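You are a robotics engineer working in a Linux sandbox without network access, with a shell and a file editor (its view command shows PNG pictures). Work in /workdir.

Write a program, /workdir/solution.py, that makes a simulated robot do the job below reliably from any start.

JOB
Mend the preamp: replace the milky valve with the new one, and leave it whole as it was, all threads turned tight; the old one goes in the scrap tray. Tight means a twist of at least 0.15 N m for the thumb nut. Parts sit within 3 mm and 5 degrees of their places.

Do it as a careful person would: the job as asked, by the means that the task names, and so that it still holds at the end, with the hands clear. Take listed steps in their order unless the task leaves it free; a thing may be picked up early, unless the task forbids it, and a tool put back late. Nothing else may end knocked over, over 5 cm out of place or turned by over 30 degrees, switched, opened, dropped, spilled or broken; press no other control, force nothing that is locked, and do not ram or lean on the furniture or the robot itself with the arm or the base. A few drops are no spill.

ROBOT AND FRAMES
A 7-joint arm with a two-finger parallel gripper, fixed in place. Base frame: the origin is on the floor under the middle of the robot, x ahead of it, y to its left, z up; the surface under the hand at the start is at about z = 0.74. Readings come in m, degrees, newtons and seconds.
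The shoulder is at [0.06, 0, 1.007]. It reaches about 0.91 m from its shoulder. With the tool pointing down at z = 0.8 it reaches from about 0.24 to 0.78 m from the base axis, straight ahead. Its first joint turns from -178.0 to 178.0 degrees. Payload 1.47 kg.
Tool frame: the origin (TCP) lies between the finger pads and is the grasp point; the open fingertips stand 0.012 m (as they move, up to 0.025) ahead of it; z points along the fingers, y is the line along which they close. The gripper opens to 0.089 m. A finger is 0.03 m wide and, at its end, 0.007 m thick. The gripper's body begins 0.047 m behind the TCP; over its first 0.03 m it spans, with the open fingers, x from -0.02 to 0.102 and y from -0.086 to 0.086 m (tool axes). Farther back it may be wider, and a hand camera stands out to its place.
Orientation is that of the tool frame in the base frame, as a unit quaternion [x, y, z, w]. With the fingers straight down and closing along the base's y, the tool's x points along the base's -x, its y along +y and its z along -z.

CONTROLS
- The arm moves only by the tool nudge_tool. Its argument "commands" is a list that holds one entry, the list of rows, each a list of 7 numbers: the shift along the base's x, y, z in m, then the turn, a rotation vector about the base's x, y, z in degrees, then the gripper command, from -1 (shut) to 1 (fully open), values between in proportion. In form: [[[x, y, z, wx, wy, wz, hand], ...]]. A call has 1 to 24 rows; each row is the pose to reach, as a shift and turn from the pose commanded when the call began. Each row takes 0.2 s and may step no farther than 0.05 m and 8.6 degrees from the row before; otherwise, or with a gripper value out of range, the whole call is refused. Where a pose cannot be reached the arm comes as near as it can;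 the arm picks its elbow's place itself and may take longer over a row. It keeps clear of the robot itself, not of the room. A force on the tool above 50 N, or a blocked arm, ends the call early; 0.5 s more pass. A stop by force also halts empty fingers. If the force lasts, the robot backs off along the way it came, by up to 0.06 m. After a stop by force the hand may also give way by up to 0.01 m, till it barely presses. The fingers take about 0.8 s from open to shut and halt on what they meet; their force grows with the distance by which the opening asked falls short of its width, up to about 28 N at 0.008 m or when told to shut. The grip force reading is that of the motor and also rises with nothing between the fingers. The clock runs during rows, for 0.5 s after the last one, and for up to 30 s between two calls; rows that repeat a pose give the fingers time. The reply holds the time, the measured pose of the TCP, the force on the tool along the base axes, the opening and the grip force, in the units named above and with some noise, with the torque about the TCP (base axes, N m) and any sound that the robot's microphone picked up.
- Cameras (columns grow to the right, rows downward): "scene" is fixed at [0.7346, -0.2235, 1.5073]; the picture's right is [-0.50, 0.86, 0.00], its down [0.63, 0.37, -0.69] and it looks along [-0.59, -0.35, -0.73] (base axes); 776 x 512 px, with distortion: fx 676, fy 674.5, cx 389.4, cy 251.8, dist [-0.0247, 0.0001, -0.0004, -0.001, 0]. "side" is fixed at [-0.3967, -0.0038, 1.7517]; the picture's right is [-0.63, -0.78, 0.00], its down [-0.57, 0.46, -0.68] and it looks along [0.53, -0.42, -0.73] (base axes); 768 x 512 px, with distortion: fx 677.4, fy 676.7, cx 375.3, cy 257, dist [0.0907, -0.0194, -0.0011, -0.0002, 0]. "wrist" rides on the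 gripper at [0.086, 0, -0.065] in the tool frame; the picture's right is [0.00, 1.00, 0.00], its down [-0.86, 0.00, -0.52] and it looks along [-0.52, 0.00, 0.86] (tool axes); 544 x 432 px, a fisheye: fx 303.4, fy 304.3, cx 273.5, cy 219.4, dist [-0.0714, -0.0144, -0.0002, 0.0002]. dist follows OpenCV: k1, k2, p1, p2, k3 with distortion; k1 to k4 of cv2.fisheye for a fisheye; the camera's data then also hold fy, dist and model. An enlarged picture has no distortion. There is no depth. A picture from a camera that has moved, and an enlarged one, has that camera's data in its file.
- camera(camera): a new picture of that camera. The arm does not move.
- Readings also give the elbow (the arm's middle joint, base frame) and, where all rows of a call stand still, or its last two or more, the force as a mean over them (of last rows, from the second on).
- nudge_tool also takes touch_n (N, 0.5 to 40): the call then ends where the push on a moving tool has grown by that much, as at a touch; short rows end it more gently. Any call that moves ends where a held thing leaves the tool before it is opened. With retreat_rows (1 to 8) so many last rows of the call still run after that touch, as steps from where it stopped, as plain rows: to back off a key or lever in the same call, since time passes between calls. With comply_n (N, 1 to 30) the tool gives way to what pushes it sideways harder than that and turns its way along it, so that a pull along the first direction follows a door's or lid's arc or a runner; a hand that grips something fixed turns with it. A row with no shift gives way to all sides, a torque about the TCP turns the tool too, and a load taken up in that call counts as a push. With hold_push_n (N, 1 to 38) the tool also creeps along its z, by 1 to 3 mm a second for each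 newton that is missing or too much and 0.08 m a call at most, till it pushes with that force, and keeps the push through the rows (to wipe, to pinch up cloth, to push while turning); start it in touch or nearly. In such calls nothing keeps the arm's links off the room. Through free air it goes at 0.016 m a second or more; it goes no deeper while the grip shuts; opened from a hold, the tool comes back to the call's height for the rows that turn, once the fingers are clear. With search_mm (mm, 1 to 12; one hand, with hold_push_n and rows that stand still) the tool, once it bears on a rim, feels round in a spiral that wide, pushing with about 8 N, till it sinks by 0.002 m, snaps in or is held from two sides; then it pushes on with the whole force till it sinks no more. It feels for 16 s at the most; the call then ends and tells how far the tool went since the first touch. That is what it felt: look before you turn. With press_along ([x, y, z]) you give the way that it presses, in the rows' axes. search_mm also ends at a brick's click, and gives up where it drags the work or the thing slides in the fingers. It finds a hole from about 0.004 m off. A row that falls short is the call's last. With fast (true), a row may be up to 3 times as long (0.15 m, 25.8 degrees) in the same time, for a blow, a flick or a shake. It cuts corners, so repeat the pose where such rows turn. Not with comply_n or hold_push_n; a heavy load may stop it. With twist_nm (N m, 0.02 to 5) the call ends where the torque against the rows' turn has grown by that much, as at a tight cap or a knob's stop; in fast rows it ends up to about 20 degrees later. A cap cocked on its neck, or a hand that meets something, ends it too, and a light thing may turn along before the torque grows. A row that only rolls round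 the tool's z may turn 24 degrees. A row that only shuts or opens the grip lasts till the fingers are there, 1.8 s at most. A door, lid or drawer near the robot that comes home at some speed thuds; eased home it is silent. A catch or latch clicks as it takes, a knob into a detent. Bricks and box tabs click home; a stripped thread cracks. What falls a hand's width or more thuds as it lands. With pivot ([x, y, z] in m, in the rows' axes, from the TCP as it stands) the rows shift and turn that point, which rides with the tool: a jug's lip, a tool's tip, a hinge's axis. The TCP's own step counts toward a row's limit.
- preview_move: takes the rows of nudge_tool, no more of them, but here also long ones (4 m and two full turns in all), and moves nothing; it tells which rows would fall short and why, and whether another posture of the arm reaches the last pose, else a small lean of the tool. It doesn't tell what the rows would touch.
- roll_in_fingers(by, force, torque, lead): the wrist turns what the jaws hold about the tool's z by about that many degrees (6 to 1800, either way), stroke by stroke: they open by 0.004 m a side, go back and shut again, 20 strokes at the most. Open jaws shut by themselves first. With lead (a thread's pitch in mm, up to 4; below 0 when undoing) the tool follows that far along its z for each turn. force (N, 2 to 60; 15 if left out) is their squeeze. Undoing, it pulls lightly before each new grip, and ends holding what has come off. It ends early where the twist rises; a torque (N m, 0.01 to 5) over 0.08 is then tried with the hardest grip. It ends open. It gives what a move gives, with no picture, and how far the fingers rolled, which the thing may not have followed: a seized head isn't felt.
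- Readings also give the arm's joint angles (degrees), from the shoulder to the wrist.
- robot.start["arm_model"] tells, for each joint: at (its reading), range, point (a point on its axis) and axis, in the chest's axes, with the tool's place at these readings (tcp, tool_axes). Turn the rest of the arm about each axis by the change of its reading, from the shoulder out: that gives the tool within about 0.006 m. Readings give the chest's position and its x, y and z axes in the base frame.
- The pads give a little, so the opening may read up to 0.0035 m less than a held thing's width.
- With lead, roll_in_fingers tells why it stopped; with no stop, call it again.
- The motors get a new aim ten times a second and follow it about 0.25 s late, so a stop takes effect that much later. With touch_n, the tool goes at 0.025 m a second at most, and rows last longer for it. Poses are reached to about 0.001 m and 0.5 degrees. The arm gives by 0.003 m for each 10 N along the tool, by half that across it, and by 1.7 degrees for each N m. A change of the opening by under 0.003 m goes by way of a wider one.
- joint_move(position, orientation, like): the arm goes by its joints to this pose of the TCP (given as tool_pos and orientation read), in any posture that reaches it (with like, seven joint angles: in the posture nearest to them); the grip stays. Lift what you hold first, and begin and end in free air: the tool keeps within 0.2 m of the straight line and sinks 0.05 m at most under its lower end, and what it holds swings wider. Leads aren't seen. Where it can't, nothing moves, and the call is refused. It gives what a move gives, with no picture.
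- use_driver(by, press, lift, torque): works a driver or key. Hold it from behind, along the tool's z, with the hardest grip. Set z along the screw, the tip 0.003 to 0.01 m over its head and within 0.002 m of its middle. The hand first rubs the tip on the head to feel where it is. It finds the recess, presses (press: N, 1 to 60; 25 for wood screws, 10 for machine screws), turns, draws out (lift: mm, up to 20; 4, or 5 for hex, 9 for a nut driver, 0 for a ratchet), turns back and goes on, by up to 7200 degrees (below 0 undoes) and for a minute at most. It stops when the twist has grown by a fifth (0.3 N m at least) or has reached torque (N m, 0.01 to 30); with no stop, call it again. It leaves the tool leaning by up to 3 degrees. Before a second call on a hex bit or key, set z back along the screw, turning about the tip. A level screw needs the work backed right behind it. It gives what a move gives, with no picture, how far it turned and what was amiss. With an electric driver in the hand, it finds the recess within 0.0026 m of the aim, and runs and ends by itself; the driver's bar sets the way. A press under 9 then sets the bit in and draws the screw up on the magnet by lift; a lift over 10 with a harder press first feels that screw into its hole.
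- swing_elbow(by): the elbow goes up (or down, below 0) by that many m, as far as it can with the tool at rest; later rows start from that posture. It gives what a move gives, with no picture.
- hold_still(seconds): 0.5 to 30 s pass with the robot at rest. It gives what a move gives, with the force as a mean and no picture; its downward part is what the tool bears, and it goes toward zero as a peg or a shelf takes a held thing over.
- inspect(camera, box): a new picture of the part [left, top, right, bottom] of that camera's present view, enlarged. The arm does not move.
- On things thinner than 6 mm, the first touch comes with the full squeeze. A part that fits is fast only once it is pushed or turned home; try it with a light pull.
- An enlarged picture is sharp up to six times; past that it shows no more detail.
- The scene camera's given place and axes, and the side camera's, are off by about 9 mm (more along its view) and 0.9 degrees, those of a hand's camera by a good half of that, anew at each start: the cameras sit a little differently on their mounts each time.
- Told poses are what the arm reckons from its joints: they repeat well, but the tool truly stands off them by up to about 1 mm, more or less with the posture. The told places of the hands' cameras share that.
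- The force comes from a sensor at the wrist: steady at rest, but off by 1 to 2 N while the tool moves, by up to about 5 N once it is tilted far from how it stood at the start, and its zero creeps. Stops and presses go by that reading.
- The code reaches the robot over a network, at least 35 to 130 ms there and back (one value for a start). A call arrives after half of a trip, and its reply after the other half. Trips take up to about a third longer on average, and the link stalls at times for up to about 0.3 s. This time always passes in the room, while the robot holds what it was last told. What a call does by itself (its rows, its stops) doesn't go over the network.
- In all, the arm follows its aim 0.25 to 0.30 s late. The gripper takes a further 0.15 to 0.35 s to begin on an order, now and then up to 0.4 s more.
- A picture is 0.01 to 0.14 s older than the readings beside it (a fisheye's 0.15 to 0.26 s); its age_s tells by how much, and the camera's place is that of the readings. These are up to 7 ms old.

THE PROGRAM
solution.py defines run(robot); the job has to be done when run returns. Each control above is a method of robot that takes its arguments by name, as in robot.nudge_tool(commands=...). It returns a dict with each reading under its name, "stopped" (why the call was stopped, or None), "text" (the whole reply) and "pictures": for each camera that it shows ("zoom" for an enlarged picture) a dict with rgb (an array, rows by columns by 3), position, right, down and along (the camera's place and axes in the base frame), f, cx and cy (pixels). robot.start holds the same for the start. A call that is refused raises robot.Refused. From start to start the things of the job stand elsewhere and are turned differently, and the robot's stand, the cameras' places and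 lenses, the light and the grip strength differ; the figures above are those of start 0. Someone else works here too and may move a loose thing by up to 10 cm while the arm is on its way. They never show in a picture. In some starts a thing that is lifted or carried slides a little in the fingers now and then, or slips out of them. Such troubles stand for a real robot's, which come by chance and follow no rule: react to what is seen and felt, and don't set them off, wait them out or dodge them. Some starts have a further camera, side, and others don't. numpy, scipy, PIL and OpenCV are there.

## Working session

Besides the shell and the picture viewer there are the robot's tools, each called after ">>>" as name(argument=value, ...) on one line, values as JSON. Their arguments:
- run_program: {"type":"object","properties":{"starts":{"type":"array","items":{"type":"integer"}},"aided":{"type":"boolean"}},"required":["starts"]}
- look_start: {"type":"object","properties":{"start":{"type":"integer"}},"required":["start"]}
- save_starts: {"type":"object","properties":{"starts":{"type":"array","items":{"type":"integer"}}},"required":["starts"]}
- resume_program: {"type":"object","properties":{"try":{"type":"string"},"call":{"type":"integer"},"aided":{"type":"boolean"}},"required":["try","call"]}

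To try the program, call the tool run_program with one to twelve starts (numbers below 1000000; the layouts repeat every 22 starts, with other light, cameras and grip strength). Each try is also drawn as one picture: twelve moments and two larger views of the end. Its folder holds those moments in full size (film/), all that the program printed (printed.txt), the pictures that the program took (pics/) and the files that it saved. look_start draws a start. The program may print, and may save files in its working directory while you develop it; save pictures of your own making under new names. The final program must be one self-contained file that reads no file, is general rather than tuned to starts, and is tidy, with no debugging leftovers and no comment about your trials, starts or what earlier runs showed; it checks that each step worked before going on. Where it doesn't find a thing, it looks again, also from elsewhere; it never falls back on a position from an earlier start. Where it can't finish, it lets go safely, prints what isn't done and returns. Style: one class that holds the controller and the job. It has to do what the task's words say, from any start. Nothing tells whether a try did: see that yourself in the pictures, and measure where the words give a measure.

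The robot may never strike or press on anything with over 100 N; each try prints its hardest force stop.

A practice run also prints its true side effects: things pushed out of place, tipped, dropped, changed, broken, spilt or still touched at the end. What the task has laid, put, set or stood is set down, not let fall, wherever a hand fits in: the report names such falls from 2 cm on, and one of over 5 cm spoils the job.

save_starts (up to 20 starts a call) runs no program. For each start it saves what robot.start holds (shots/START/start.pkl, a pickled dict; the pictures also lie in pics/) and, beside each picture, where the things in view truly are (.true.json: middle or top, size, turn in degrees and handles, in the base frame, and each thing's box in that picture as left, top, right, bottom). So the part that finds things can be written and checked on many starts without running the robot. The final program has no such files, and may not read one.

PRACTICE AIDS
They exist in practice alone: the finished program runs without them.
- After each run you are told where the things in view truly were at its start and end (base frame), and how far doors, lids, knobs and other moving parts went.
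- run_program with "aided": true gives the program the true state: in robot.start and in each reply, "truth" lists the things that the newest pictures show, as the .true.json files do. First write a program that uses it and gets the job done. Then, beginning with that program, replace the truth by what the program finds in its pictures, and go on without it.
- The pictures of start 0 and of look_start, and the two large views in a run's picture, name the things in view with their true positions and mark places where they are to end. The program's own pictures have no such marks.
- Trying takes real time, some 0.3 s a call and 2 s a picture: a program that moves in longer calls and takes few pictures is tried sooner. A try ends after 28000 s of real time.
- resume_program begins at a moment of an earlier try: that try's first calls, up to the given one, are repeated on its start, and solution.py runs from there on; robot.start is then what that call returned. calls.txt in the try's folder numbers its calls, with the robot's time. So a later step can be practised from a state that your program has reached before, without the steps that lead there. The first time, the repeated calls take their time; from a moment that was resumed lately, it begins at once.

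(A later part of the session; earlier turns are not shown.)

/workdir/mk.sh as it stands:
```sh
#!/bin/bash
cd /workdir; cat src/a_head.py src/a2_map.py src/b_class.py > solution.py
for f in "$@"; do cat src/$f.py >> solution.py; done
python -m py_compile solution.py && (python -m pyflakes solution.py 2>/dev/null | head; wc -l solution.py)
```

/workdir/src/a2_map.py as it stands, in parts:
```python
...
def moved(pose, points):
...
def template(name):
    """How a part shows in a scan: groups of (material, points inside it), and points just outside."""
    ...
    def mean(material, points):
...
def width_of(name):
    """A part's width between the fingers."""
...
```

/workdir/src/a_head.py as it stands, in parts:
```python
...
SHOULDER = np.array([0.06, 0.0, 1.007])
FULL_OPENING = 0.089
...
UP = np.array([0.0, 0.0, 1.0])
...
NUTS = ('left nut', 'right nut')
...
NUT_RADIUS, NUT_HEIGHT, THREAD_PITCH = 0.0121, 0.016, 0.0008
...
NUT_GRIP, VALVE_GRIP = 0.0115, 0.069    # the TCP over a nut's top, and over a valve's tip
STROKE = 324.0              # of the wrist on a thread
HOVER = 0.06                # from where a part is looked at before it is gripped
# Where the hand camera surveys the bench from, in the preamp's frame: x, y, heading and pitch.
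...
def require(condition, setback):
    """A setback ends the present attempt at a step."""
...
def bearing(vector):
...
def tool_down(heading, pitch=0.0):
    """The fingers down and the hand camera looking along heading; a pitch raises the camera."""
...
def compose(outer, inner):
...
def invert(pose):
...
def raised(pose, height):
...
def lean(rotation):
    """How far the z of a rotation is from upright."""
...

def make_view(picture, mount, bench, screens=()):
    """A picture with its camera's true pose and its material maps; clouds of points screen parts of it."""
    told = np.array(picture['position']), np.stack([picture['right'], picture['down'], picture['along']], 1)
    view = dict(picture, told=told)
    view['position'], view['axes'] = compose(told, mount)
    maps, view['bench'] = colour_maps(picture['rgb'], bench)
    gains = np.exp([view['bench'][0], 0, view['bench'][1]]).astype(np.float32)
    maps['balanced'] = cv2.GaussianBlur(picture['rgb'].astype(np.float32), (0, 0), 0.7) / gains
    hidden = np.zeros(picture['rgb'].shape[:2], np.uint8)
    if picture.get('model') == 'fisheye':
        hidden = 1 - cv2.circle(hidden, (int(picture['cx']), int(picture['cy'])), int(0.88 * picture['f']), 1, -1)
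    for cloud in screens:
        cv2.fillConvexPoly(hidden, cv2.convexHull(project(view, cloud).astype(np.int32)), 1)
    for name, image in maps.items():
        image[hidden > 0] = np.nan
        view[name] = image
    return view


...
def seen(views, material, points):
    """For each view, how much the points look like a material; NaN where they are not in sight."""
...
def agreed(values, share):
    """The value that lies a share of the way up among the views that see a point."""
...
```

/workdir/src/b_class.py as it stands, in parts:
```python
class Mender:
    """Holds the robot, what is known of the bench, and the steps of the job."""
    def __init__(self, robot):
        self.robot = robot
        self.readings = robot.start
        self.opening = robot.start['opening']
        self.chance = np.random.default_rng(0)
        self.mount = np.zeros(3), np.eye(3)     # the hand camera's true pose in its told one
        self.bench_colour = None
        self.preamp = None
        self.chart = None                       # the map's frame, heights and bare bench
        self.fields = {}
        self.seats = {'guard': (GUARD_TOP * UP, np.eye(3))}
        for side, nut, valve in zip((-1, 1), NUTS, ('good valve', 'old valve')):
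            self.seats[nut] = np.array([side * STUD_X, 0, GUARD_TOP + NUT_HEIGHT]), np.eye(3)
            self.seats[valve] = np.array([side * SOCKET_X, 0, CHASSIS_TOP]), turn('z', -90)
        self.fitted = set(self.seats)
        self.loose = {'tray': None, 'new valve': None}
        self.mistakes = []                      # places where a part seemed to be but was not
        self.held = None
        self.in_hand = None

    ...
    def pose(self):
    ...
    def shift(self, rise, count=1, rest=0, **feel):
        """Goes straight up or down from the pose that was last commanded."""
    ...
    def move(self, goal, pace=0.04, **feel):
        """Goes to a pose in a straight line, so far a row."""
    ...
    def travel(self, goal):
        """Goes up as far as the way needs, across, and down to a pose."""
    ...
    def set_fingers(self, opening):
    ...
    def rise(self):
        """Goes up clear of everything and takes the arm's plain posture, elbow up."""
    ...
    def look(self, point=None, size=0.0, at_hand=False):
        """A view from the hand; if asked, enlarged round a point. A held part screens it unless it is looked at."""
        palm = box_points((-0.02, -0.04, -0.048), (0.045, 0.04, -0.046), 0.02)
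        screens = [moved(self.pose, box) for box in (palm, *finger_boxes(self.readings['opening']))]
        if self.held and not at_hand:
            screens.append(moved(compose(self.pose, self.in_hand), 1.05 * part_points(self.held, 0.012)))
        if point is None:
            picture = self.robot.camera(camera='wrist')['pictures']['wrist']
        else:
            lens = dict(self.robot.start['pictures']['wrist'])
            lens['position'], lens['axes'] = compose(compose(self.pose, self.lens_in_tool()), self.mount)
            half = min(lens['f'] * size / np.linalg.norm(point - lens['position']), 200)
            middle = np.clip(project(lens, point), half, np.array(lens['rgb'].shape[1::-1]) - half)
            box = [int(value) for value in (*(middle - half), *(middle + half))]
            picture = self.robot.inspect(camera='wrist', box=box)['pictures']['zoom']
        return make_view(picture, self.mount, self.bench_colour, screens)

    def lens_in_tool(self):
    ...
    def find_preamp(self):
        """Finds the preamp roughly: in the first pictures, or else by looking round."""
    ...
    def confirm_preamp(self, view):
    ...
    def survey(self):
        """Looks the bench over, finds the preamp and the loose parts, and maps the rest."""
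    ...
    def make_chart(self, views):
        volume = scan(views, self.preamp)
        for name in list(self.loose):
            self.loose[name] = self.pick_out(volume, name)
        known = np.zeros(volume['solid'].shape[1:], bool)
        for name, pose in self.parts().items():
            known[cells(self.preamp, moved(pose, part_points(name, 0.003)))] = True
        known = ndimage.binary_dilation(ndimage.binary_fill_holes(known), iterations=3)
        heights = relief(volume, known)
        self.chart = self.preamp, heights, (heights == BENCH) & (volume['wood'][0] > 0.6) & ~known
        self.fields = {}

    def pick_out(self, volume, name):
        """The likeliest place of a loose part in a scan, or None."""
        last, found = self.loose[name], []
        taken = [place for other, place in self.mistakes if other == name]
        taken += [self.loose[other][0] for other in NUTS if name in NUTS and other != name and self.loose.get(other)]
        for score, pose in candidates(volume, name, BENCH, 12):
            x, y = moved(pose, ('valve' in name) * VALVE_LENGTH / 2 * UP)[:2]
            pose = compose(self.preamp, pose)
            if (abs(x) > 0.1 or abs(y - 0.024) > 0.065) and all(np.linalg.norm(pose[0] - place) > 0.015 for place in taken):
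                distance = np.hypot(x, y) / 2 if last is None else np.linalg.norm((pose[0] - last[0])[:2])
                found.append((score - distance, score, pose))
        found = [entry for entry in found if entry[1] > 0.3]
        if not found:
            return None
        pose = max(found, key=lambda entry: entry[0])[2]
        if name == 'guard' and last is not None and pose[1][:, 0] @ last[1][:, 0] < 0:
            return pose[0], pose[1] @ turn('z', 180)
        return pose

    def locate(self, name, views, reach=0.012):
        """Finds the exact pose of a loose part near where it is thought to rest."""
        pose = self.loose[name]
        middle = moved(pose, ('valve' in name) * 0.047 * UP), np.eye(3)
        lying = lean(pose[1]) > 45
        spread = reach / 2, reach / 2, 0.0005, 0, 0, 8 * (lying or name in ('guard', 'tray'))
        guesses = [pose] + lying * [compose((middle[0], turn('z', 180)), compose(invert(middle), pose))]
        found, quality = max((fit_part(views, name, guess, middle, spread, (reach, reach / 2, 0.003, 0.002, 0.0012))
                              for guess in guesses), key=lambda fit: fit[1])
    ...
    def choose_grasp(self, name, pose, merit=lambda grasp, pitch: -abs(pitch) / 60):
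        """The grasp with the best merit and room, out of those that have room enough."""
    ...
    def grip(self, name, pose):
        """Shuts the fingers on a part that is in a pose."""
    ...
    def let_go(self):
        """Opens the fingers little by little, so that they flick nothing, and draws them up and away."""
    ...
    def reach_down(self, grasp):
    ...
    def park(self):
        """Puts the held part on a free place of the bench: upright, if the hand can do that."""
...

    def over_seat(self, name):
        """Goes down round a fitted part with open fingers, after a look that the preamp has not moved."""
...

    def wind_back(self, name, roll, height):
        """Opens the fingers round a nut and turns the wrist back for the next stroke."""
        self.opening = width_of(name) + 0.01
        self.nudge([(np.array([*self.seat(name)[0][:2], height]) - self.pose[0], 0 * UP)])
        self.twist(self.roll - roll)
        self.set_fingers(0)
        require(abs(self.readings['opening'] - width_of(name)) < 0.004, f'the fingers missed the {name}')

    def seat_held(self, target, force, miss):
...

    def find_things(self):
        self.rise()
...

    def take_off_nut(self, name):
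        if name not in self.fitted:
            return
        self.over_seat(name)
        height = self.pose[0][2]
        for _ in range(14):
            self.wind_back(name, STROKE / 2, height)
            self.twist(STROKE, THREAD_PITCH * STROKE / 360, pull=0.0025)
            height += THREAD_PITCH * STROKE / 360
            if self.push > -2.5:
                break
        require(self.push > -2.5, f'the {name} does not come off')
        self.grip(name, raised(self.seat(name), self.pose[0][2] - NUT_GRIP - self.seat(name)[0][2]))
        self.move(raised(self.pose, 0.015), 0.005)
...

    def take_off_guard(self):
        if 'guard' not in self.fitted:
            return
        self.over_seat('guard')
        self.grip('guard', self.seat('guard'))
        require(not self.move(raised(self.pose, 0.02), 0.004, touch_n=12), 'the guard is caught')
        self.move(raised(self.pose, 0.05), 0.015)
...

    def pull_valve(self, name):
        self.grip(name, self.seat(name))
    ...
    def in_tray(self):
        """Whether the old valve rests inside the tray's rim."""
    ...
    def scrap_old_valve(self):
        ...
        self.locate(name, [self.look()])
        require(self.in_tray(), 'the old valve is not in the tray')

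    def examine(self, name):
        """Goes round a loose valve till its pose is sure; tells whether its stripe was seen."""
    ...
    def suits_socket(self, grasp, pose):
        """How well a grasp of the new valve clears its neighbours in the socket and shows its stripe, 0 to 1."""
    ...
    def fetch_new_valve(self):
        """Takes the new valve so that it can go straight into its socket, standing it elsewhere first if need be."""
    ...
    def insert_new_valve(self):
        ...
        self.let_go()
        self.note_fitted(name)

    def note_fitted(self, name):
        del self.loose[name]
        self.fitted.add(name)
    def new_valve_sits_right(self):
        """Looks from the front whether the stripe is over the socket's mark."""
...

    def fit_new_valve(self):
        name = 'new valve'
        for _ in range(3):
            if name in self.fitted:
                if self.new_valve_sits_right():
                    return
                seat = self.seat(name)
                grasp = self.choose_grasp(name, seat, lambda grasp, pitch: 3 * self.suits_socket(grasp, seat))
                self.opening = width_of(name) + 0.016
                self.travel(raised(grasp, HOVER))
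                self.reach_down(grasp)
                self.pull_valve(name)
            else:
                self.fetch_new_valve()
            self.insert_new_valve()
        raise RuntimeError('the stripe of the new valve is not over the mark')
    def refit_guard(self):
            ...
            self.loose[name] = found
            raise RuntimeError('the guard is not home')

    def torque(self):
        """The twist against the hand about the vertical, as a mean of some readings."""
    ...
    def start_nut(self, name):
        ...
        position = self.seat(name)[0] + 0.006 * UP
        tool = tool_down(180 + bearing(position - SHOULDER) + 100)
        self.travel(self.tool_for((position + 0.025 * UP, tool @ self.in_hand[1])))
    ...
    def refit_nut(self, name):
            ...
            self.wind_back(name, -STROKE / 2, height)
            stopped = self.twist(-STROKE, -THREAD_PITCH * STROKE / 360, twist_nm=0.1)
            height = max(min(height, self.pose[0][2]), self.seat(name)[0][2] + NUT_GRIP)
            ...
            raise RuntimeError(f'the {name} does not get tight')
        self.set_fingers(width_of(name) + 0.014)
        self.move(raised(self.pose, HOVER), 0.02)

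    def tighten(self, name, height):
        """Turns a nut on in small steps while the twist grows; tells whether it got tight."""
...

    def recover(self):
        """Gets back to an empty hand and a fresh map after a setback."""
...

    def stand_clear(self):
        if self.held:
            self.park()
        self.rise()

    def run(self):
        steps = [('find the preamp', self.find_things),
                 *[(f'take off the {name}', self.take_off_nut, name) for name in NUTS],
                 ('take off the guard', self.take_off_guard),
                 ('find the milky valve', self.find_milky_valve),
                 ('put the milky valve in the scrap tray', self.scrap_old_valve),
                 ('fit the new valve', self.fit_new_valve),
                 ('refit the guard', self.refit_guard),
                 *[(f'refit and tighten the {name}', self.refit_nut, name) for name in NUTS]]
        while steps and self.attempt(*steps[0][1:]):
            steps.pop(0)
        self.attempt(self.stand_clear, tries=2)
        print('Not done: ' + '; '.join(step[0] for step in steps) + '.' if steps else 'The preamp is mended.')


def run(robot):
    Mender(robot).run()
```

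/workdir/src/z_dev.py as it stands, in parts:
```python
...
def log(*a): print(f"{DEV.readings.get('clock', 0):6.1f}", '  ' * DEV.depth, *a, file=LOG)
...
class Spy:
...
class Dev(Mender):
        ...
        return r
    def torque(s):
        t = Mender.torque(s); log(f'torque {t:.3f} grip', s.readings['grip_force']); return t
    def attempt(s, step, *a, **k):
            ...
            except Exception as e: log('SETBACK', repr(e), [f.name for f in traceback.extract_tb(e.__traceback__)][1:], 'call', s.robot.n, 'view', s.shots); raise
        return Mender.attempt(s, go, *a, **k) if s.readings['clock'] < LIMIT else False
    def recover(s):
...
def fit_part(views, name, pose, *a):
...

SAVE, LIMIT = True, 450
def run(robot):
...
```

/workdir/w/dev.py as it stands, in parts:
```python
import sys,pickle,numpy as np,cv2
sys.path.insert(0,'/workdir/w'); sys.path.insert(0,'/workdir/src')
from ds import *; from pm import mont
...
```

```bash
cd /workdir && cat > w/ed.py <<'E'
import re
class F:
    def __init__(s,p): s.p='/workdir/src/'+p; s.s=open(s.p).read()
    def rep(s,a,b,n=1):
        assert s.s.count(a)>=1, ('missing',a); assert n==0 or s.s.count(a)==n, ('count',s.s.count(a),a); s.s=s.s.replace(a,b)
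    def fn(s,name,text):
        """replace def name (method or function)"""
        m=re.search(r'^( *)def '+name+r'\(',s.s,re.M); assert m,name
        ind=len(m.group(1)); rest=s.s[m.end():]
        e=re.search(r'\n\n+(?= {0,%d}\S)'%ind,rest)
        end=m.end()+(e.start() if e else len(rest.rstrip('\n')))
        if text.strip(): s.s=s.s[:m.start()]+text.strip('\n')+s.s[end:]
        else: s.s=s.s[:m.start()]+s.s[end:].lstrip('\n')
    def save(s): open(s.p,'w').write(s.s)
E
python - <<'E'
import sys; sys.path.insert(0,'/workdir/w')
from ed import F
f=F('b_class.py')
f.rep("        self.loose = {'tray': None, 'new valve': None}\n","        self.loose = {'tray': None, 'new valve': None}\n        self.done = set()                       # the parts that were checked in their last place\n")
f.fn('twist','''
    def twist(self, angle, shift=0 * UP, **feel):
        """Rolls the hand about the vertical, with a slight shift on the way."""
        count = int(abs(angle) / 23.5) + 1
        return self.nudge([(share * shift, share * angle * UP) for share in np.arange(1, count + 1) / count], **feel)

    def draw_up(self, steps, limit):
        """Pulls what is gripped up by some steps; where that takes more than a force, goes back and says so."""
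        for count, step in enumerate(steps, 1):
            self.shift(step, 2, rest=2)
            if self.push < -limit:
                self.shift(-sum(steps[:count]), 2)
                return False
        return True
''')
f.fn('wind_back','''
    def wind_back(self, name, roll, height):
        """Opens the fingers round a nut, turns the wrist back for the next stroke and grips again."""
        self.set_fingers(width_of(name) + 0.01)
        self.twist(self.roll - roll, np.array([*self.seat(name)[0][:2], height]) - self.pose[0])
        self.set_fingers(0)
        require(abs(self.readings['opening'] - width_of(name)) < 0.004, f'the fingers missed the {name}')
''')
f.fn('over_seat','''
    def over_seat(self, name, grasp):
        """Goes down round a fitted part with open fingers, after a look that the preamp has not moved."""
        self.opening = width_of(name) + 0.016
        self.travel(raised(grasp, HOVER))
        self.confirm_preamp(self.look())
        self.reach_down(grasp)

    def nut_grasp(self, name, roll):
        position = self.seat(name)[0] + NUT_GRIP * UP
        return position, tool_down(180 + bearing(position - SHOULDER) - roll)

    def take_out(self, name, grasp, steps, limit):
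        """Grips a fitted part and draws it up out of its seat."""
        self.over_seat(name, grasp)
        self.grip(name, self.seat(name))
        if not self.draw_up(steps, limit):
            self.let_go()
            self.note_fitted(name)
            raise RuntimeError(f'the {name} is caught')
''')
f.fn('take_off_nut','''
    def take_off_nut(self, name):
        self.over_seat(name, self.nut_grasp(name, 140))
        lead = THREAD_PITCH * STROKE / 360
        for stroke in range(12):
            self.wind_back(name, STROKE / 2, self.seat(name)[0][2] + NUT_GRIP + min(stroke, 6) * lead)
            self.twist(STROKE, lead * UP)
            if stroke >= 4 and self.draw_up((0.003, 0.003, 0.004), 3.5):
                self.grip(name, (self.pose[0] - NUT_GRIP * UP, np.eye(3)))
                self.park()
                return
        raise RuntimeError(f'the {name} does not come off')
''')
f.fn('take_off_guard','''
    def take_off_guard(self):
        self.take_out('guard', self.choose_grasp('guard', self.seat('guard')), (0.004, 0.005, 0.006), 7)
        self.move(raised(self.pose, 0.05), 0.015)
        self.park()
''')
f.fn('pull_valve','''
    def pull_valve(self, name, grasp):
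        self.take_out(name, grasp, (0.004,) * 4, 16)
''')
f.rep("""                self.over_seat(name)
                self.pull_valve(name)
""","""                self.pull_valve(name, self.choose_grasp(name, self.seat(name)))
""")
f.rep("""        require(self.in_tray(), 'the old valve is not in the tray')
""","""        require(self.in_tray(), 'the old valve is not in the tray')
        self.done.add(name)
""")
f.fn('fit_new_valve','''
    def fit_new_valve(self):
        name = 'new valve'
        for _ in range(3):
            if name not in self.fitted:
                self.fetch_new_valve()
                self.insert_new_valve()
            if self.new_valve_sits_right():
                self.done.add(name)
                return
            seat = self.seat(name)
            self.pull_valve(name, self.choose_grasp(name, seat, lambda grasp, pitch: 3 * self.suits_socket(grasp, seat)))
            self.insert_new_valve()
        raise RuntimeError('the stripe of the new valve is not over the mark')
''')
f.rep("""            self.note_fitted(name)
        found, quality = fit_part([self.look()], name""","""            self.note_fitted(name)
        else:
            self.travel(raised(self.choose_grasp(name, target), HOVER))
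        found, quality = fit_part([self.look()], name""")
f.rep("""            raise RuntimeError('the guard is not home')
""","""            raise RuntimeError('the guard is not home')
        self.done.add(name)
""")
f.rep("tool = tool_down(180 + bearing(position - SHOULDER) + 100)","tool = self.nut_grasp(name, -100)[1]")
f.rep("            self.over_seat(name)\n        else:\n            self.start_nut","            self.over_seat(name, raised(self.nut_grasp(name, -140), 0.003))\n        else:\n            self.start_nut")
f.rep("self.twist(-STROKE, -THREAD_PITCH * STROKE / 360, twist_nm=0.1)","self.twist(-STROKE, -THREAD_PITCH * STROKE / 360 * UP, twist_nm=0.1)")
f.rep("""        self.set_fingers(width_of(name) + 0.014)
        self.move(raised(self.pose, HOVER), 0.02)
""","""        self.set_fingers(width_of(name) + 0.014)
        self.move(raised(self.pose, HOVER), 0.02)
        self.done.add(name)
""")
f.rep("""        for name in list(self.loose):
            self.loose[name] = self.pick_out(volume, name)
""","""        for name in list(self.loose):
            if name in self.seats and self.is_seated(name, views):
                self.note_fitted(name)
            else:
                self.loose[name] = self.pick_out(volume, name)
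""")
f.rep("    def pick_out(self, volume, name):",'''    def is_seated(self, name, views):
        """Whether a part that was lost by its seat is in it after all."""
        seat, last = self.seat(name), self.loose[name]
        return bool(last) and np.linalg.norm((last[0] - seat[0])[:2]) < 0.02 and all(
            agreed(seen(views, material, moved(seat, points)[None]), 0.25).mean() > 0.5
            for material, points in template(name)[0][-2:])

    def pick_out(self, volume, name):''')
a=f.s.index('    def recover(self)'); b=f.s.index('def run(robot)')
f.s=f.s[:a]+'''    def stand_clear(self):
        """Sets down what is in the hand and goes up out of the way."""
        if self.held:
            if self.draw_up((0.004, 0.005, 0.006), 10):
                self.move(raised(self.pose, HOVER), 0.015)
                self.park()
            else:
                self.let_go()
        if self.opening == 0:
            self.set_fingers(self.readings['opening'] + 0.012)
        self.rise()

    def recover(self):
        """Gets back to an empty hand and a fresh map."""
        self.stand_clear()
        self.set_fingers(FULL_OPENING)
        if not self.chart:
            self.find_preamp()
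        self.survey()

    def steps_left(self):
        """What remains of the job, in order: its words, its method and that method's arguments."""
        mended = 'new valve' in self.done
        steps = [(not self.chart, 'find the preamp', self.recover),
                 *[(name in self.fitted and not mended, f'take off the {name}', self.take_off_nut, name) for name in NUTS],
                 ('guard' in self.fitted and not mended, 'take off the guard', self.take_off_guard),
                 ('new valve' not in self.seats, 'find the milky valve', self.find_milky_valve),
                 ('old valve' not in self.done, 'put the milky valve in the scrap tray', self.scrap_old_valve),
                 (not mended, 'fit the new valve', self.fit_new_valve),
                 ('guard' not in self.done, 'refit the guard', self.refit_guard),
                 *[(name not in self.done, f'refit and tighten the {name}', self.refit_nut, name) for name in NUTS]]
        return [step[1:] for step in steps if step[0]]

    def attempt(self, step, *arguments):
        """Runs a step and tells whether it worked."""
        try:
            step(*arguments)
        except (RuntimeError, self.robot.Refused) as setback:
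            print(f'Setback: {setback}.')
            return False
        return True

    def run(self):
        setbacks, worked = 0, True
        while self.steps_left() and setbacks < MOST_SETBACKS:
            worked = self.attempt(*self.steps_left()[0][1:]) if worked else self.attempt(self.recover)
            setbacks += not worked
        if not self.attempt(self.stand_clear):
            self.attempt(self.stand_clear)
        left = [step[0] for step in self.steps_left()]
        print(f'Not done: {"; ".join(left)}.' if left else 'The preamp is mended.')


'''+f.s[b:]
f.fn('find_things','')
f.save()
f=F('a_head.py')
f.rep("HOVER = 0.06 ","MOST_SETBACKS = 14\nHOVER = 0.06 ")
f.save()
f=F('z_dev.py')
f.fn('recover','')
f.rep("return Mender.attempt(s, go, *a, **k) if s.readings['clock'] < LIMIT else False","return Mender.attempt(s, go, *a, **k) if s.readings['clock'] < LIMIT or step == s.stand_clear else False")
f.rep("    def torque(s):","""    def draw_up(s, steps, limit):
        z = s.pose[0][2]; r = Mender.draw_up(s, steps, limit); log('draw_up', r, f'{(s.pose[0][2] - z) * 1e3:.1f}', s.pushes[-len(steps) - (not r):]); return r
    pushes = []
    def nudge(s, rows, **k):
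        r = Mender.nudge(s, rows, **k); s.pushes.append(s.push); return r
    def torque(s):""")
f.rep("SAVE, LIMIT = True, 450","SAVE, LIMIT = True, 800\nMOST_SETBACKS = 3")
f.save()
E
./mk.sh z_dev
```

```text
1551 solution.py
```

>>> run_program(starts=[0,1], aided=true)

```text
start 0: the program crashed; ended at 294 s after 165 calls; force stops 0; side effects: none; picture: runs/013_start0/film.png
truly, at the start (base frame, m): valve guard middle [0.195, -0.506, 0.859], turned -180.0 degrees; thumb nut middle [0.263, -0.506, 0.892], turned -180.0 degrees; thumb nut middle [0.127, -0.506, 0.892], turned -180.0 degrees; valve middle [0.221, -0.506, 0.828], turned -180.0 degrees; new valve middle [0.077, -0.345, 0.782], turned 108.0 degrees; milky valve middle [0.169, -0.506, 0.828], turned -180.0 degrees; scrap tray top [0.385, -0.537, 0.744], turned -167.0 degrees
truly, at the end (base frame, m): valve guard middle [0.435, -0.326, 0.764], turned -150.0 degrees; thumb nut middle [0.295, -0.387, 0.748], turned -101.0 degrees; thumb nut middle [0.274, -0.306, 0.748], turned -84.0 degrees; valve middle [0.221, -0.506, 0.828], turned -180.0 degrees; new valve middle [0.077, -0.345, 0.782], turned 108.0 degrees; milky valve middle [0.169, -0.506, 0.828], turned -180.0 degrees; scrap tray top [0.385, -0.537, 0.744], turned -167.0 degrees; scrap tray middle [0.385, -0.537, 0.754], turned -167.0 degrees; valve preamp middle [0.195, -0.53, 0.817], turned -180.0 degrees; yellow synth lead middle [0.501, -0.515, 0.743]; yellow synth plug middle [0.488, -0.633, 0.747], turned -176.0 degrees; preamp gain knob middle [0.131, -0.463, 0.764], turned to -140.0 degrees (shut -140.0, open 140.0); yellow synth plug middle [0.53, -0.631, 0.747], turned -176.0 degrees; red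 power switch middle [0.622, -0.641, 0.856], turned to -14.0 degrees (shut -14.0, open 14.0); desktop synth cutoff knob middle [0.678, -0.666, 0.86], turned to 75.0 degrees (shut -140.0, open 140.0); leaflet middle [0.205, -0.843, 0.873], turned 178.0 degrees
truly, parts that move: red power switch turns from -14 (shut) to 14 (open) degrees: -14 at the start, -14 to -14 on the way, -14 at the end; desktop synth cutoff knob turns from -140 (shut) to 140 (open) degrees: 75 at the start, 75 to 75 on the way, 75 at the end; preamp gain knob turns from -140 (shut) to 140 (open) degrees: -140 at the start, -140 to -140 on the way, -140 at the end
Traceback (most recent call last):
  File "solution.py", line 1551, in run
    DEV.run(); print('clock', DEV.readings['clock'], 'real', round(time.time() - t), 'looks', DEV.shots)
    ~~~~~~~^^
  File "solution.py", line 1451, in run
    worked = self.attempt(*self.steps_left()[0][1:]) if worked else self.attempt(self.recover)
             ~~~~~~~~~~~~^^^^^^^^^^^^^^^^^^^^^^^^^^^
  File "solution.py", line 1537, in attempt
    return Mender.attempt(s, go, *a, **k) if s.readings['clock'] < LIMIT or step == s.stand_clear else False
           ~~~~~~~~~~~~~~^^^^^^^^^^^^^^^^
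  File "solution.py", line 1442, in attempt
    step(*arguments)
    ~~~~^^^^^^^^^^^^
  File "solution.py", line 1535, in go
    try: step(*a)
         ~~~~^^^^
  File "solution.py", line 1218, in scrap_old_valve
    tray = self.see_tray()
  File "solution.py", line 1213, in see_tray
    return self.locate('tray', [self.look()])
           ~~~~~~~~~~~^^^^^^^^^^^^^^^^^^^^^^^
  File "solution.py", line 1508, in locate
    p = Mender.locate(s, name, *a, **k); log('located', name, s.err(name, p)); return p
  File "solution.py", line 942, in locate
    guesses = [pose] + lying * [compose((middle[0], turn('z', 180)), compose(invert(middle), pose))]
                       ~~~~~~^~~~~~~~~~~~~~~~~~~~~~~~~~~~~~~~~~~~~~~~~~~~~~~~~~~~~~~~~~~~~~~~~~~~~~~
TypeError: can't multiply sequence by non-int of type 'numpy.bool'

start 1: the program crashed; ended at 301 s after 165 calls; force stops 0; side effects: none; picture: runs/013_start1/film.png
truly, at the start (base frame, m): valve guard middle [0.566, -0.291, 0.859], turned -135.0 degrees; thumb nut middle [0.614, -0.243, 0.892], turned -135.0 degrees; thumb nut middle [0.518, -0.339, 0.892], turned -135.0 degrees; valve middle [0.585, -0.272, 0.828], turned -135.0 degrees; new valve middle [0.43, -0.33, 0.755], turned 158.0 degrees; milky valve middle [0.548, -0.309, 0.828], turned -135.0 degrees; scrap tray top [0.716, -0.174, 0.744], turned -162.0 degrees; pop shield middle [0.357, -0.541, 0.869], turned -85.0 degrees; valve holder middle [0.431, -0.234, 0.751], turned -112.0 degrees; preamp gain knob middle [0.491, -0.306, 0.764], turned to -140.0 degrees (shut -140.0, open 140.0); valve preamp middle [0.583, -0.308, 0.817], turned -135.0 degrees; stand stem middle [0.272, -0.499, 0.78], turned -135.0 degrees; shield holder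 middle [0.357, -0.541, 0.752], turned -85.0 degrees
truly, at the end (base frame, m): valve guard middle [0.596, 0.02, 0.764], turned -75.0 degrees; thumb nut middle [0.552, -0.135, 0.748], turned -71.0 degrees; thumb nut middle [0.411, -0.134, 0.748], turned -78.0 degrees; valve middle [0.585, -0.272, 0.828], turned -135.0 degrees; new valve middle [0.43, -0.33, 0.755], turned 158.0 degrees; milky valve middle [0.548, -0.309, 0.828], turned -135.0 degrees; scrap tray top [0.716, -0.174, 0.744], turned -162.0 degrees; scrap tray middle [0.716, -0.174, 0.754], turned -162.0 degrees; valve preamp middle [0.583, -0.308, 0.817], turned -135.0 degrees; yellow synth lead middle [0.789, -0.081, 0.743]; preamp gain knob middle [0.491, -0.306, 0.764], turned to -140.0 degrees (shut -140.0, open 140.0); yellow synth plug middle [0.864, -0.173, 0.747], turned -131.0 degrees; valve holder middle [0.431, -0.234, 0.751], turned -112.0 degrees; yellow synth plug middle [0.892, -0.142, 0.747], turned -131.0 degrees; red power switch middle [0.964, -0.085, 0.856], turned to -14.0 degrees (shut -14.0, open 14.0); leaflet middle [0.835, -0.476, 0.873], turned -130.0 degrees
truly, parts that move: preamp gain knob turns from -140 (shut) to 140 (open) degrees: -140 at the start, -140 to -140 on the way, -140 at the end; red power switch turns from -14 (shut) to 14 (open) degrees: -14 at the start, -14 to -14 on the way, -14 at the end; desktop synth cutoff knob turns from -140 (shut) to 140 (open) degrees: 75 at the start, 75 to 75 on the way, 75 at the end; desktop synth volume knob turns from -140 (shut) to 140 (open) degrees: -60 at the start, -60 to -60 on the way, -60 at the end
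Traceback (most recent call last):
  File "solution.py", line 1551, in run
    DEV.run(); print('clock', DEV.readings['clock'], 'real', round(time.time() - t), 'looks', DEV.shots)
    ~~~~~~~^^
  File "solution.py", line 1451, in run
    worked = self.attempt(*self.steps_left()[0][1:]) if worked else self.attempt(self.recover)
             ~~~~~~~~~~~~^^^^^^^^^^^^^^^^^^^^^^^^^^^
  File "solution.py", line 1537, in attempt
    return Mender.attempt(s, go, *a, **k) if s.readings['clock'] < LIMIT or step == s.stand_clear else False
           ~~~~~~~~~~~~~~^^^^^^^^^^^^^^^^
  File "solution.py", line 1442, in attempt
    step(*arguments)
    ~~~~^^^^^^^^^^^^
  File "solution.py", line 1535, in go
    try: step(*a)
         ~~~~^^^^
  File "solution.py", line 1218, in scrap_old_valve
    tray = self.see_tray()
  File "solution.py", line 1213, in see_tray
    return self.locate('tray', [self.look()])
           ~~~~~~~~~~~^^^^^^^^^^^^^^^^^^^^^^^
  File "solution.py", line 1508, in locate
    p = Mender.locate(s, name, *a, **k); log('located', name, s.err(name, p)); return p
  File "solution.py", line 942, in locate
    guesses = [pose] + lying * [compose((middle[0], turn('z', 180)), compose(invert(middle), pose))]
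                       ~~~~~~^~~~~~~~~~~~~~~~~~~~~~~~~~~~~~~~~~~~~~~~~~~~~~~~~~~~~~~~~~~~~~~~~~~~~~~
TypeError: can't multiply sequence by non-int of type 'numpy.bool'
```

```bash
cd /workdir && grep -v '^ *[0-9.]*  twist' runs/013_start1/log.txt | cut -c1-220; python - <<'E'
import sys; sys.path.insert(0,'/workdir/w')
from ed import F
f=F('b_class.py')
f.rep("lying = lean(pose[1]) > 45\n","lying = bool(lean(pose[1]) > 45)\n")
f.fn('lens_in_tool','')
f.rep("""            lens = dict(self.robot.start['pictures']['wrist'])
            lens['position'], lens['axes'] = compose(compose(self.pose, self.lens_in_tool()), self.mount)
""","""            lens = dict(self.lens)
            lens['position'], lens['axes'] = compose(compose(self.pose, self.lens_in_tool), self.mount)
""")
f.rep("        self.mount = np.zeros(3)","""        self.lens = robot.start['pictures']['wrist']
        self.lens_in_tool = compose(invert(self.pose), told_pose(self.lens))
        self.mount = np.zeros(3)""")
f.save()
f=F('a_head.py')
f.rep("def make_view(",'''def told_pose(picture):
    return np.array(picture['position']), np.stack([picture['right'], picture['down'], picture['along']], 1)


def make_view(''')
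f.rep("""    told = np.array(picture['position']), np.stack([picture['right'], picture['down'], picture['along']], 1)
    view = dict(picture, told=told)
    view['position'], view['axes'] = compose(told, mount)
""","""    view = dict(picture, told=told_pose(picture))
    view['position'], view['axes'] = compose(view['told'], mount)
""")
f.save()
f=F('z_dev.py')
f.rep("            try: step(*a)\n","""            pickle.dump({k: v for k, v in s.__dict__.items() if k not in ('robot', 'fields')}, open(f'state{s.robot.n}.pkl', 'wb'))
            try: step(*a)
""")
f.fn('run','''
def run(robot):
    global DEV
    t = time.time()
    if STATE:
        import base64, zlib
        DEV = Dev.__new__(Dev); DEV.__dict__.update(pickle.loads(zlib.decompress(base64.b64decode(STATE[1])))); DEV.robot = Spy(robot); DEV.fields = {}; DEV.robot.n = STATE[0]
    else: DEV = Dev(Spy(robot))
    try: DEV.run()
    except Exception as e: log(traceback.format_exc()); print('CRASH', repr(e), traceback.extract_tb(e.__traceback__)[-1].name)
    print('clock', DEV.readings['clock'], 'real', round(time.time() - t), 'looks', DEV.shots)
STATE = None
''')
f.save()
E
cat > w/res.py <<'E'
import sys,base64,zlib
n=int(sys.argv[2]); b=base64.b64encode(zlib.compress(open(f'/workdir/runs/{sys.argv[1]}/state{n}.pkl','rb').read())).decode()
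open('/workdir/solution.py','a').write(f'\nSTATE = ({n}, "{b}")\n')
E
./mk.sh z_dev
```

```text
   0.0  == recover call 0
  34.4  fit_preamp v9 q0.13 stray 2.5
  34.4  fit_preamp v9 q0.79 stray 8.3
  47.8  fit_preamp v13 q0.74 stray 0.8
  47.8  chart tray at (-188.0,24.0,754.0) lean 0.0 err (0.7,-0.6,0.0) tilt 0 yaw 177
  47.8  chart new valve at (136.1,-58.5,754.5) lean 91.5 err (-1.0,-15.1,-0.5) tilt 92 yaw 177
  47.8  preamp at (0.0,0.0,859.5) lean 0.0 err (0.6,0.6,0.5) tilt 0 yaw -0 mount (-0.1,-1.2,16.3)
  47.8  == take_off_nut left nut call 32
  58.1  fit_preamp v14 q0.93 stray 0.7
 109.0  draw_up False 0.0 [0.22, 0.1, -6.07, 0.4]
 121.0  draw_up False 0.0 [0.19, -0.1, -4.57, 0.0]
 134.7  draw_up True 10.2 [-0.31, -0.31, -0.45]
 135.6  place left nut (-100.0,-120.0,756.0) h 63 room 44 arm [   0.43   47.82 -123.38]
 141.1  fit left nut v15 q1.00 moved (0.1,0.1,0.3)
 141.1  in hand left nut change (0.1,0.1,-0.3) at (-100.4,-119.8,783.5) lean 0.4 err (1.1,0.4,0.5) tilt 0 yaw 26
 143.6  ! 81 {'touch_n': 3} z 0.7672 F [-0.2, -0.3, 0.7] stopped in row 7: the force on the tool changed by as much as was asked; the commanded pose now lies on the row's line, as far along as the tool got
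 145.6  lower gap -0.0 push 0.7
 149.4  == take_off_nut right nut call 84
 160.7  fit_preamp v16 q0.91 stray 0.9
 212.5  draw_up False 0.0 [-0.02, 0.0, -6.67, 0.0]
 224.5  draw_up False 0.0 [0.11, 0.1, -6.7, 0.2]
 238.2  draw_up True 10.1 [-0.48, -0.48, -0.33]
 239.1  place right nut (0.0,-220.0,756.0) h 54 room 53 arm [   0.3    38.3  -120.28]
 244.6  fit right nut v17 q0.94 moved (0.1,0.0,0.2)
 244.6  in hand right nut change (0.0,0.1,-0.2) at (0.3,-220.1,783.1) lean 0.2 err (-0.1,0.2,0.1) tilt 0 yaw 33
 247.1  ! 133 {'touch_n': 3} z 0.7669 F [-0.1, -0.3, 0.3] stopped in row 7: the force on the tool changed by as much as was asked; the commanded pose now lies on the row's line, as far along as the tool got
 249.1  lower gap -0.2 push 0.3
 253.0  == take_off_guard call 136
 253.0  grasp guard h 0 lean 0 room 21 arm [  0.52  71.43 -74.76]
 257.8  fit_preamp v18 q0.96 stray 0.2
 267.5  draw_up True 14.5 [-1.13, -1.24, -1.28]
 269.1  place guard (-240.0,-200.0,789.0) h 60 room 95 arm [   0.46   54.32 -102.35]
 275.1  fit guard v19 q0.85 moved (0.1,-0.1,0.3)
 275.1  in hand guard change (-0.1,0.1,-0.3) at (-239.1,-199.7,798.3) lean 0.2 err (-0.2,0.8,0.3) tilt 0 yaw -0
 277.9  ! 153 {'touch_n': 3} z 0.7937 F [0.4, -1.0, 0.3] stopped in row 6: the force on the tool changed by as much as was asked; the commanded pose now lies on the row's line, as far along as the tool got
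 279.7  lower gap 0.3 push 0.3
 283.8  == find_milky_valve call 156
 297.2  fit_preamp v21 q1.00 stray 0.2
 297.2  == scrap_old_valve call 162
 300.4  SETBACK TypeError("can't multiply sequence by non-int of type 'numpy.bool'") ['scrap_old_valve', 'see_tray', 'locate', 'locate'] call 165 view 22
1557 solution.py
```

>>> run_program(starts=[0,1], aided=true)

```text
start 0: the program ran to its end; ended at 524 s after 318 calls; force stops 0; side effects: none; picture: runs/014_start0/film.png
truly, at the start (base frame, m): valve guard middle [0.195, -0.506, 0.859], turned -180.0 degrees; thumb nut middle [0.263, -0.506, 0.892], turned -180.0 degrees; thumb nut middle [0.127, -0.506, 0.892], turned -180.0 degrees; valve middle [0.221, -0.506, 0.828], turned -180.0 degrees; new valve middle [0.077, -0.345, 0.782], turned 108.0 degrees; milky valve middle [0.169, -0.506, 0.828], turned -180.0 degrees; scrap tray top [0.385, -0.537, 0.744], turned -167.0 degrees
truly, at the end (base frame, m): valve guard middle [0.195, -0.507, 0.859], turned 180.0 degrees; thumb nut middle [0.188, -0.354, 0.748], turned -108.0 degrees; thumb nut middle [0.254, -0.305, 0.748], turned -83.0 degrees; valve middle [0.221, -0.506, 0.828], turned -180.0 degrees; new valve middle [0.169, -0.506, 0.828], turned -178.0 degrees; milky valve middle [0.385, -0.538, 0.786], turned 178.0 degrees; scrap tray top [0.385, -0.538, 0.744], turned -167.0 degrees; preamp gain knob middle [0.131, -0.463, 0.764], turned to -140.0 degrees (shut -140.0, open 140.0); valve preamp middle [0.195, -0.53, 0.817], turned -180.0 degrees; pop shield middle [-0.13, -0.535, 0.869], turned -130.0 degrees
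truly, parts that move: red power switch turns from -14 (shut) to 14 (open) degrees: -14 at the start, -14 to -14 on the way, -14 at the end; desktop synth cutoff knob turns from -140 (shut) to 140 (open) degrees: 75 at the start, 75 to 75 on the way, 75 at the end; preamp gain knob turns from -140 (shut) to 140 (open) degrees: -140 at the start, -140 to -140 on the way, -140 at the end; desktop synth volume knob turns from -140 (shut) to 140 (open) degrees: -60 at the start, -60 to -60 on the way, -60 at the end
Setback: the arm fell short.
Setback: the fingers missed the left nut.
Setback: the left nut is not where it was thought to be.
Not done: refit and tighten the left nut; refit and tighten the right nut.
clock 524.1 real 711 looks 62

start 1: the program ran to its end; ended at 452 s after 265 calls; force stops 0; side effects: none; picture: runs/014_start1/film.png
truly, at the start (base frame, m): valve guard middle [0.566, -0.291, 0.859], turned -135.0 degrees; thumb nut middle [0.614, -0.243, 0.892], turned -135.0 degrees; thumb nut middle [0.518, -0.339, 0.892], turned -135.0 degrees; valve middle [0.585, -0.272, 0.828], turned -135.0 degrees; new valve middle [0.43, -0.33, 0.755], turned 158.0 degrees; milky valve middle [0.548, -0.309, 0.828], turned -135.0 degrees; scrap tray top [0.716, -0.174, 0.744], turned -162.0 degrees; pop shield middle [0.357, -0.541, 0.869], turned -85.0 degrees; valve holder middle [0.431, -0.234, 0.751], turned -112.0 degrees; preamp gain knob middle [0.491, -0.306, 0.764], turned to -140.0 degrees (shut -140.0, open 140.0); valve preamp middle [0.583, -0.308, 0.817], turned -135.0 degrees; stand stem middle [0.272, -0.499, 0.78], turned -135.0 degrees; shield holder middle [0.357, -0.541, 0.752], turned -85.0 degrees
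truly, at the end (base frame, m): valve guard middle [0.51, -0.008, 0.764], turned -120.0 degrees; thumb nut middle [0.552, -0.134, 0.748], turned -72.0 degrees; thumb nut middle [0.411, -0.134, 0.748], turned -81.0 degrees; valve middle [0.585, -0.272, 0.828], turned -135.0 degrees; new valve middle [0.43, -0.33, 0.755], turned 158.0 degrees; milky valve middle [0.717, -0.173, 0.786], turned 15.0 degrees; scrap tray top [0.717, -0.174, 0.744], turned -162.0 degrees; pop shield middle [0.357, -0.541, 0.869], turned -85.0 degrees; preamp gain knob middle [0.491, -0.306, 0.764], turned to -140.0 degrees (shut -140.0, open 140.0); valve holder middle [0.431, -0.234, 0.751], turned -112.0 degrees; valve preamp middle [0.583, -0.308, 0.817], turned -135.0 degrees; stand stem middle [0.272, -0.499, 0.78], turned -135.0 degrees
truly, parts that move: preamp gain knob turns from -140 (shut) to 140 (open) degrees: -140 at the start, -140 to -140 on the way, -140 at the end; red power switch turns from -14 (shut) to 14 (open) degrees: -14 at the start, -14 to -14 on the way, -14 at the end; desktop synth cutoff knob turns from -140 (shut) to 140 (open) degrees: 75 at the start, 75 to 75 on the way, 75 at the end; desktop synth volume knob turns from -140 (shut) to 140 (open) degrees: -60 at the start, -60 to -60 on the way, -60 at the end
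Setback: there is no room to grip the new valve.
Setback: there is no room to grip the new valve.
Setback: there is no room to grip the new valve.
Not done: fit the new valve; refit the guard; refit and tighten the left nut; refit and tighten the right nut.
clock 452.1 real 632 looks 51
```

```bash
cd /workdir; wc -l src/*.py; sed -n '/== refit_nut/,$p' runs/014_start0/log.txt | grep -v twist | cut -c1-220 | head -120
```

```text
  210 src/a2_map.py
  440 src/a_head.py
  808 src/b_class.py
   99 src/z_dev.py
 1557 total
 463.4  == refit_nut left nut call 278
 466.4  fit_preamp v50 q0.92 stray 0.4
 466.4  grasp left nut h 56 lean 0 room 33 arm [   0.37   42.28 -116.92]
 471.3  fit left nut v51 q1.00 moved (-9.2,2.8,0.0)
 471.3  located left nut at (-70.8,-122.8,748.0) lean 0.0 err (57.6,-21.4,-2.0) tilt 23 yaw -72
 476.4  SETBACK RuntimeError('the fingers missed the left nut') ['refit_nut', 'start_nut', 'pick_up', 'grip', 'require'] call 287 view 51
 476.4  == recover call 287
 508.8  fit_preamp v60 q0.73 stray 0.9
 508.8  chart tray at (-192.0,32.0,754.0) lean 0.0
 508.8  chart left nut at (8.0,-152.0,748.0) lean 0.0 err (-1.2,-0.2,-0.0) tilt 0 yaw -72
 508.8  chart right nut at (-60.0,-200.0,748.0) lean 0.0 err (0.8,-1.1,-0.0) tilt 0 yaw -97
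 508.8  chart old valve at (172.5,-367.3,754.5) lean 91.5 err (-362.8,399.1,-31.5) tilt 0 yaw -128
 508.8  preamp at (0.0,0.0,859.5) lean 0.0 err (-0.2,0.8,0.5) tilt 0 yaw 0 mount (-3.2,-0.4,6.6)
 508.8  == refit_nut left nut call 310
 515.6  fit_preamp v61 q0.96 stray 0.8
 515.6  grasp left nut h -176 lean 0 room 44 arm [  0.3   37.85 105.7 ]
 519.9  fit left nut v62 q0.22 moved (-8.0,4.7,-0.0)
 519.9  SETBACK RuntimeError('the left nut is not where it was thought to be') ['refit_nut', 'start_nut', 'pick_up', 'locate', 'locate', 'require'] call 316 view 62
 519.9  == stand_clear call 316
```

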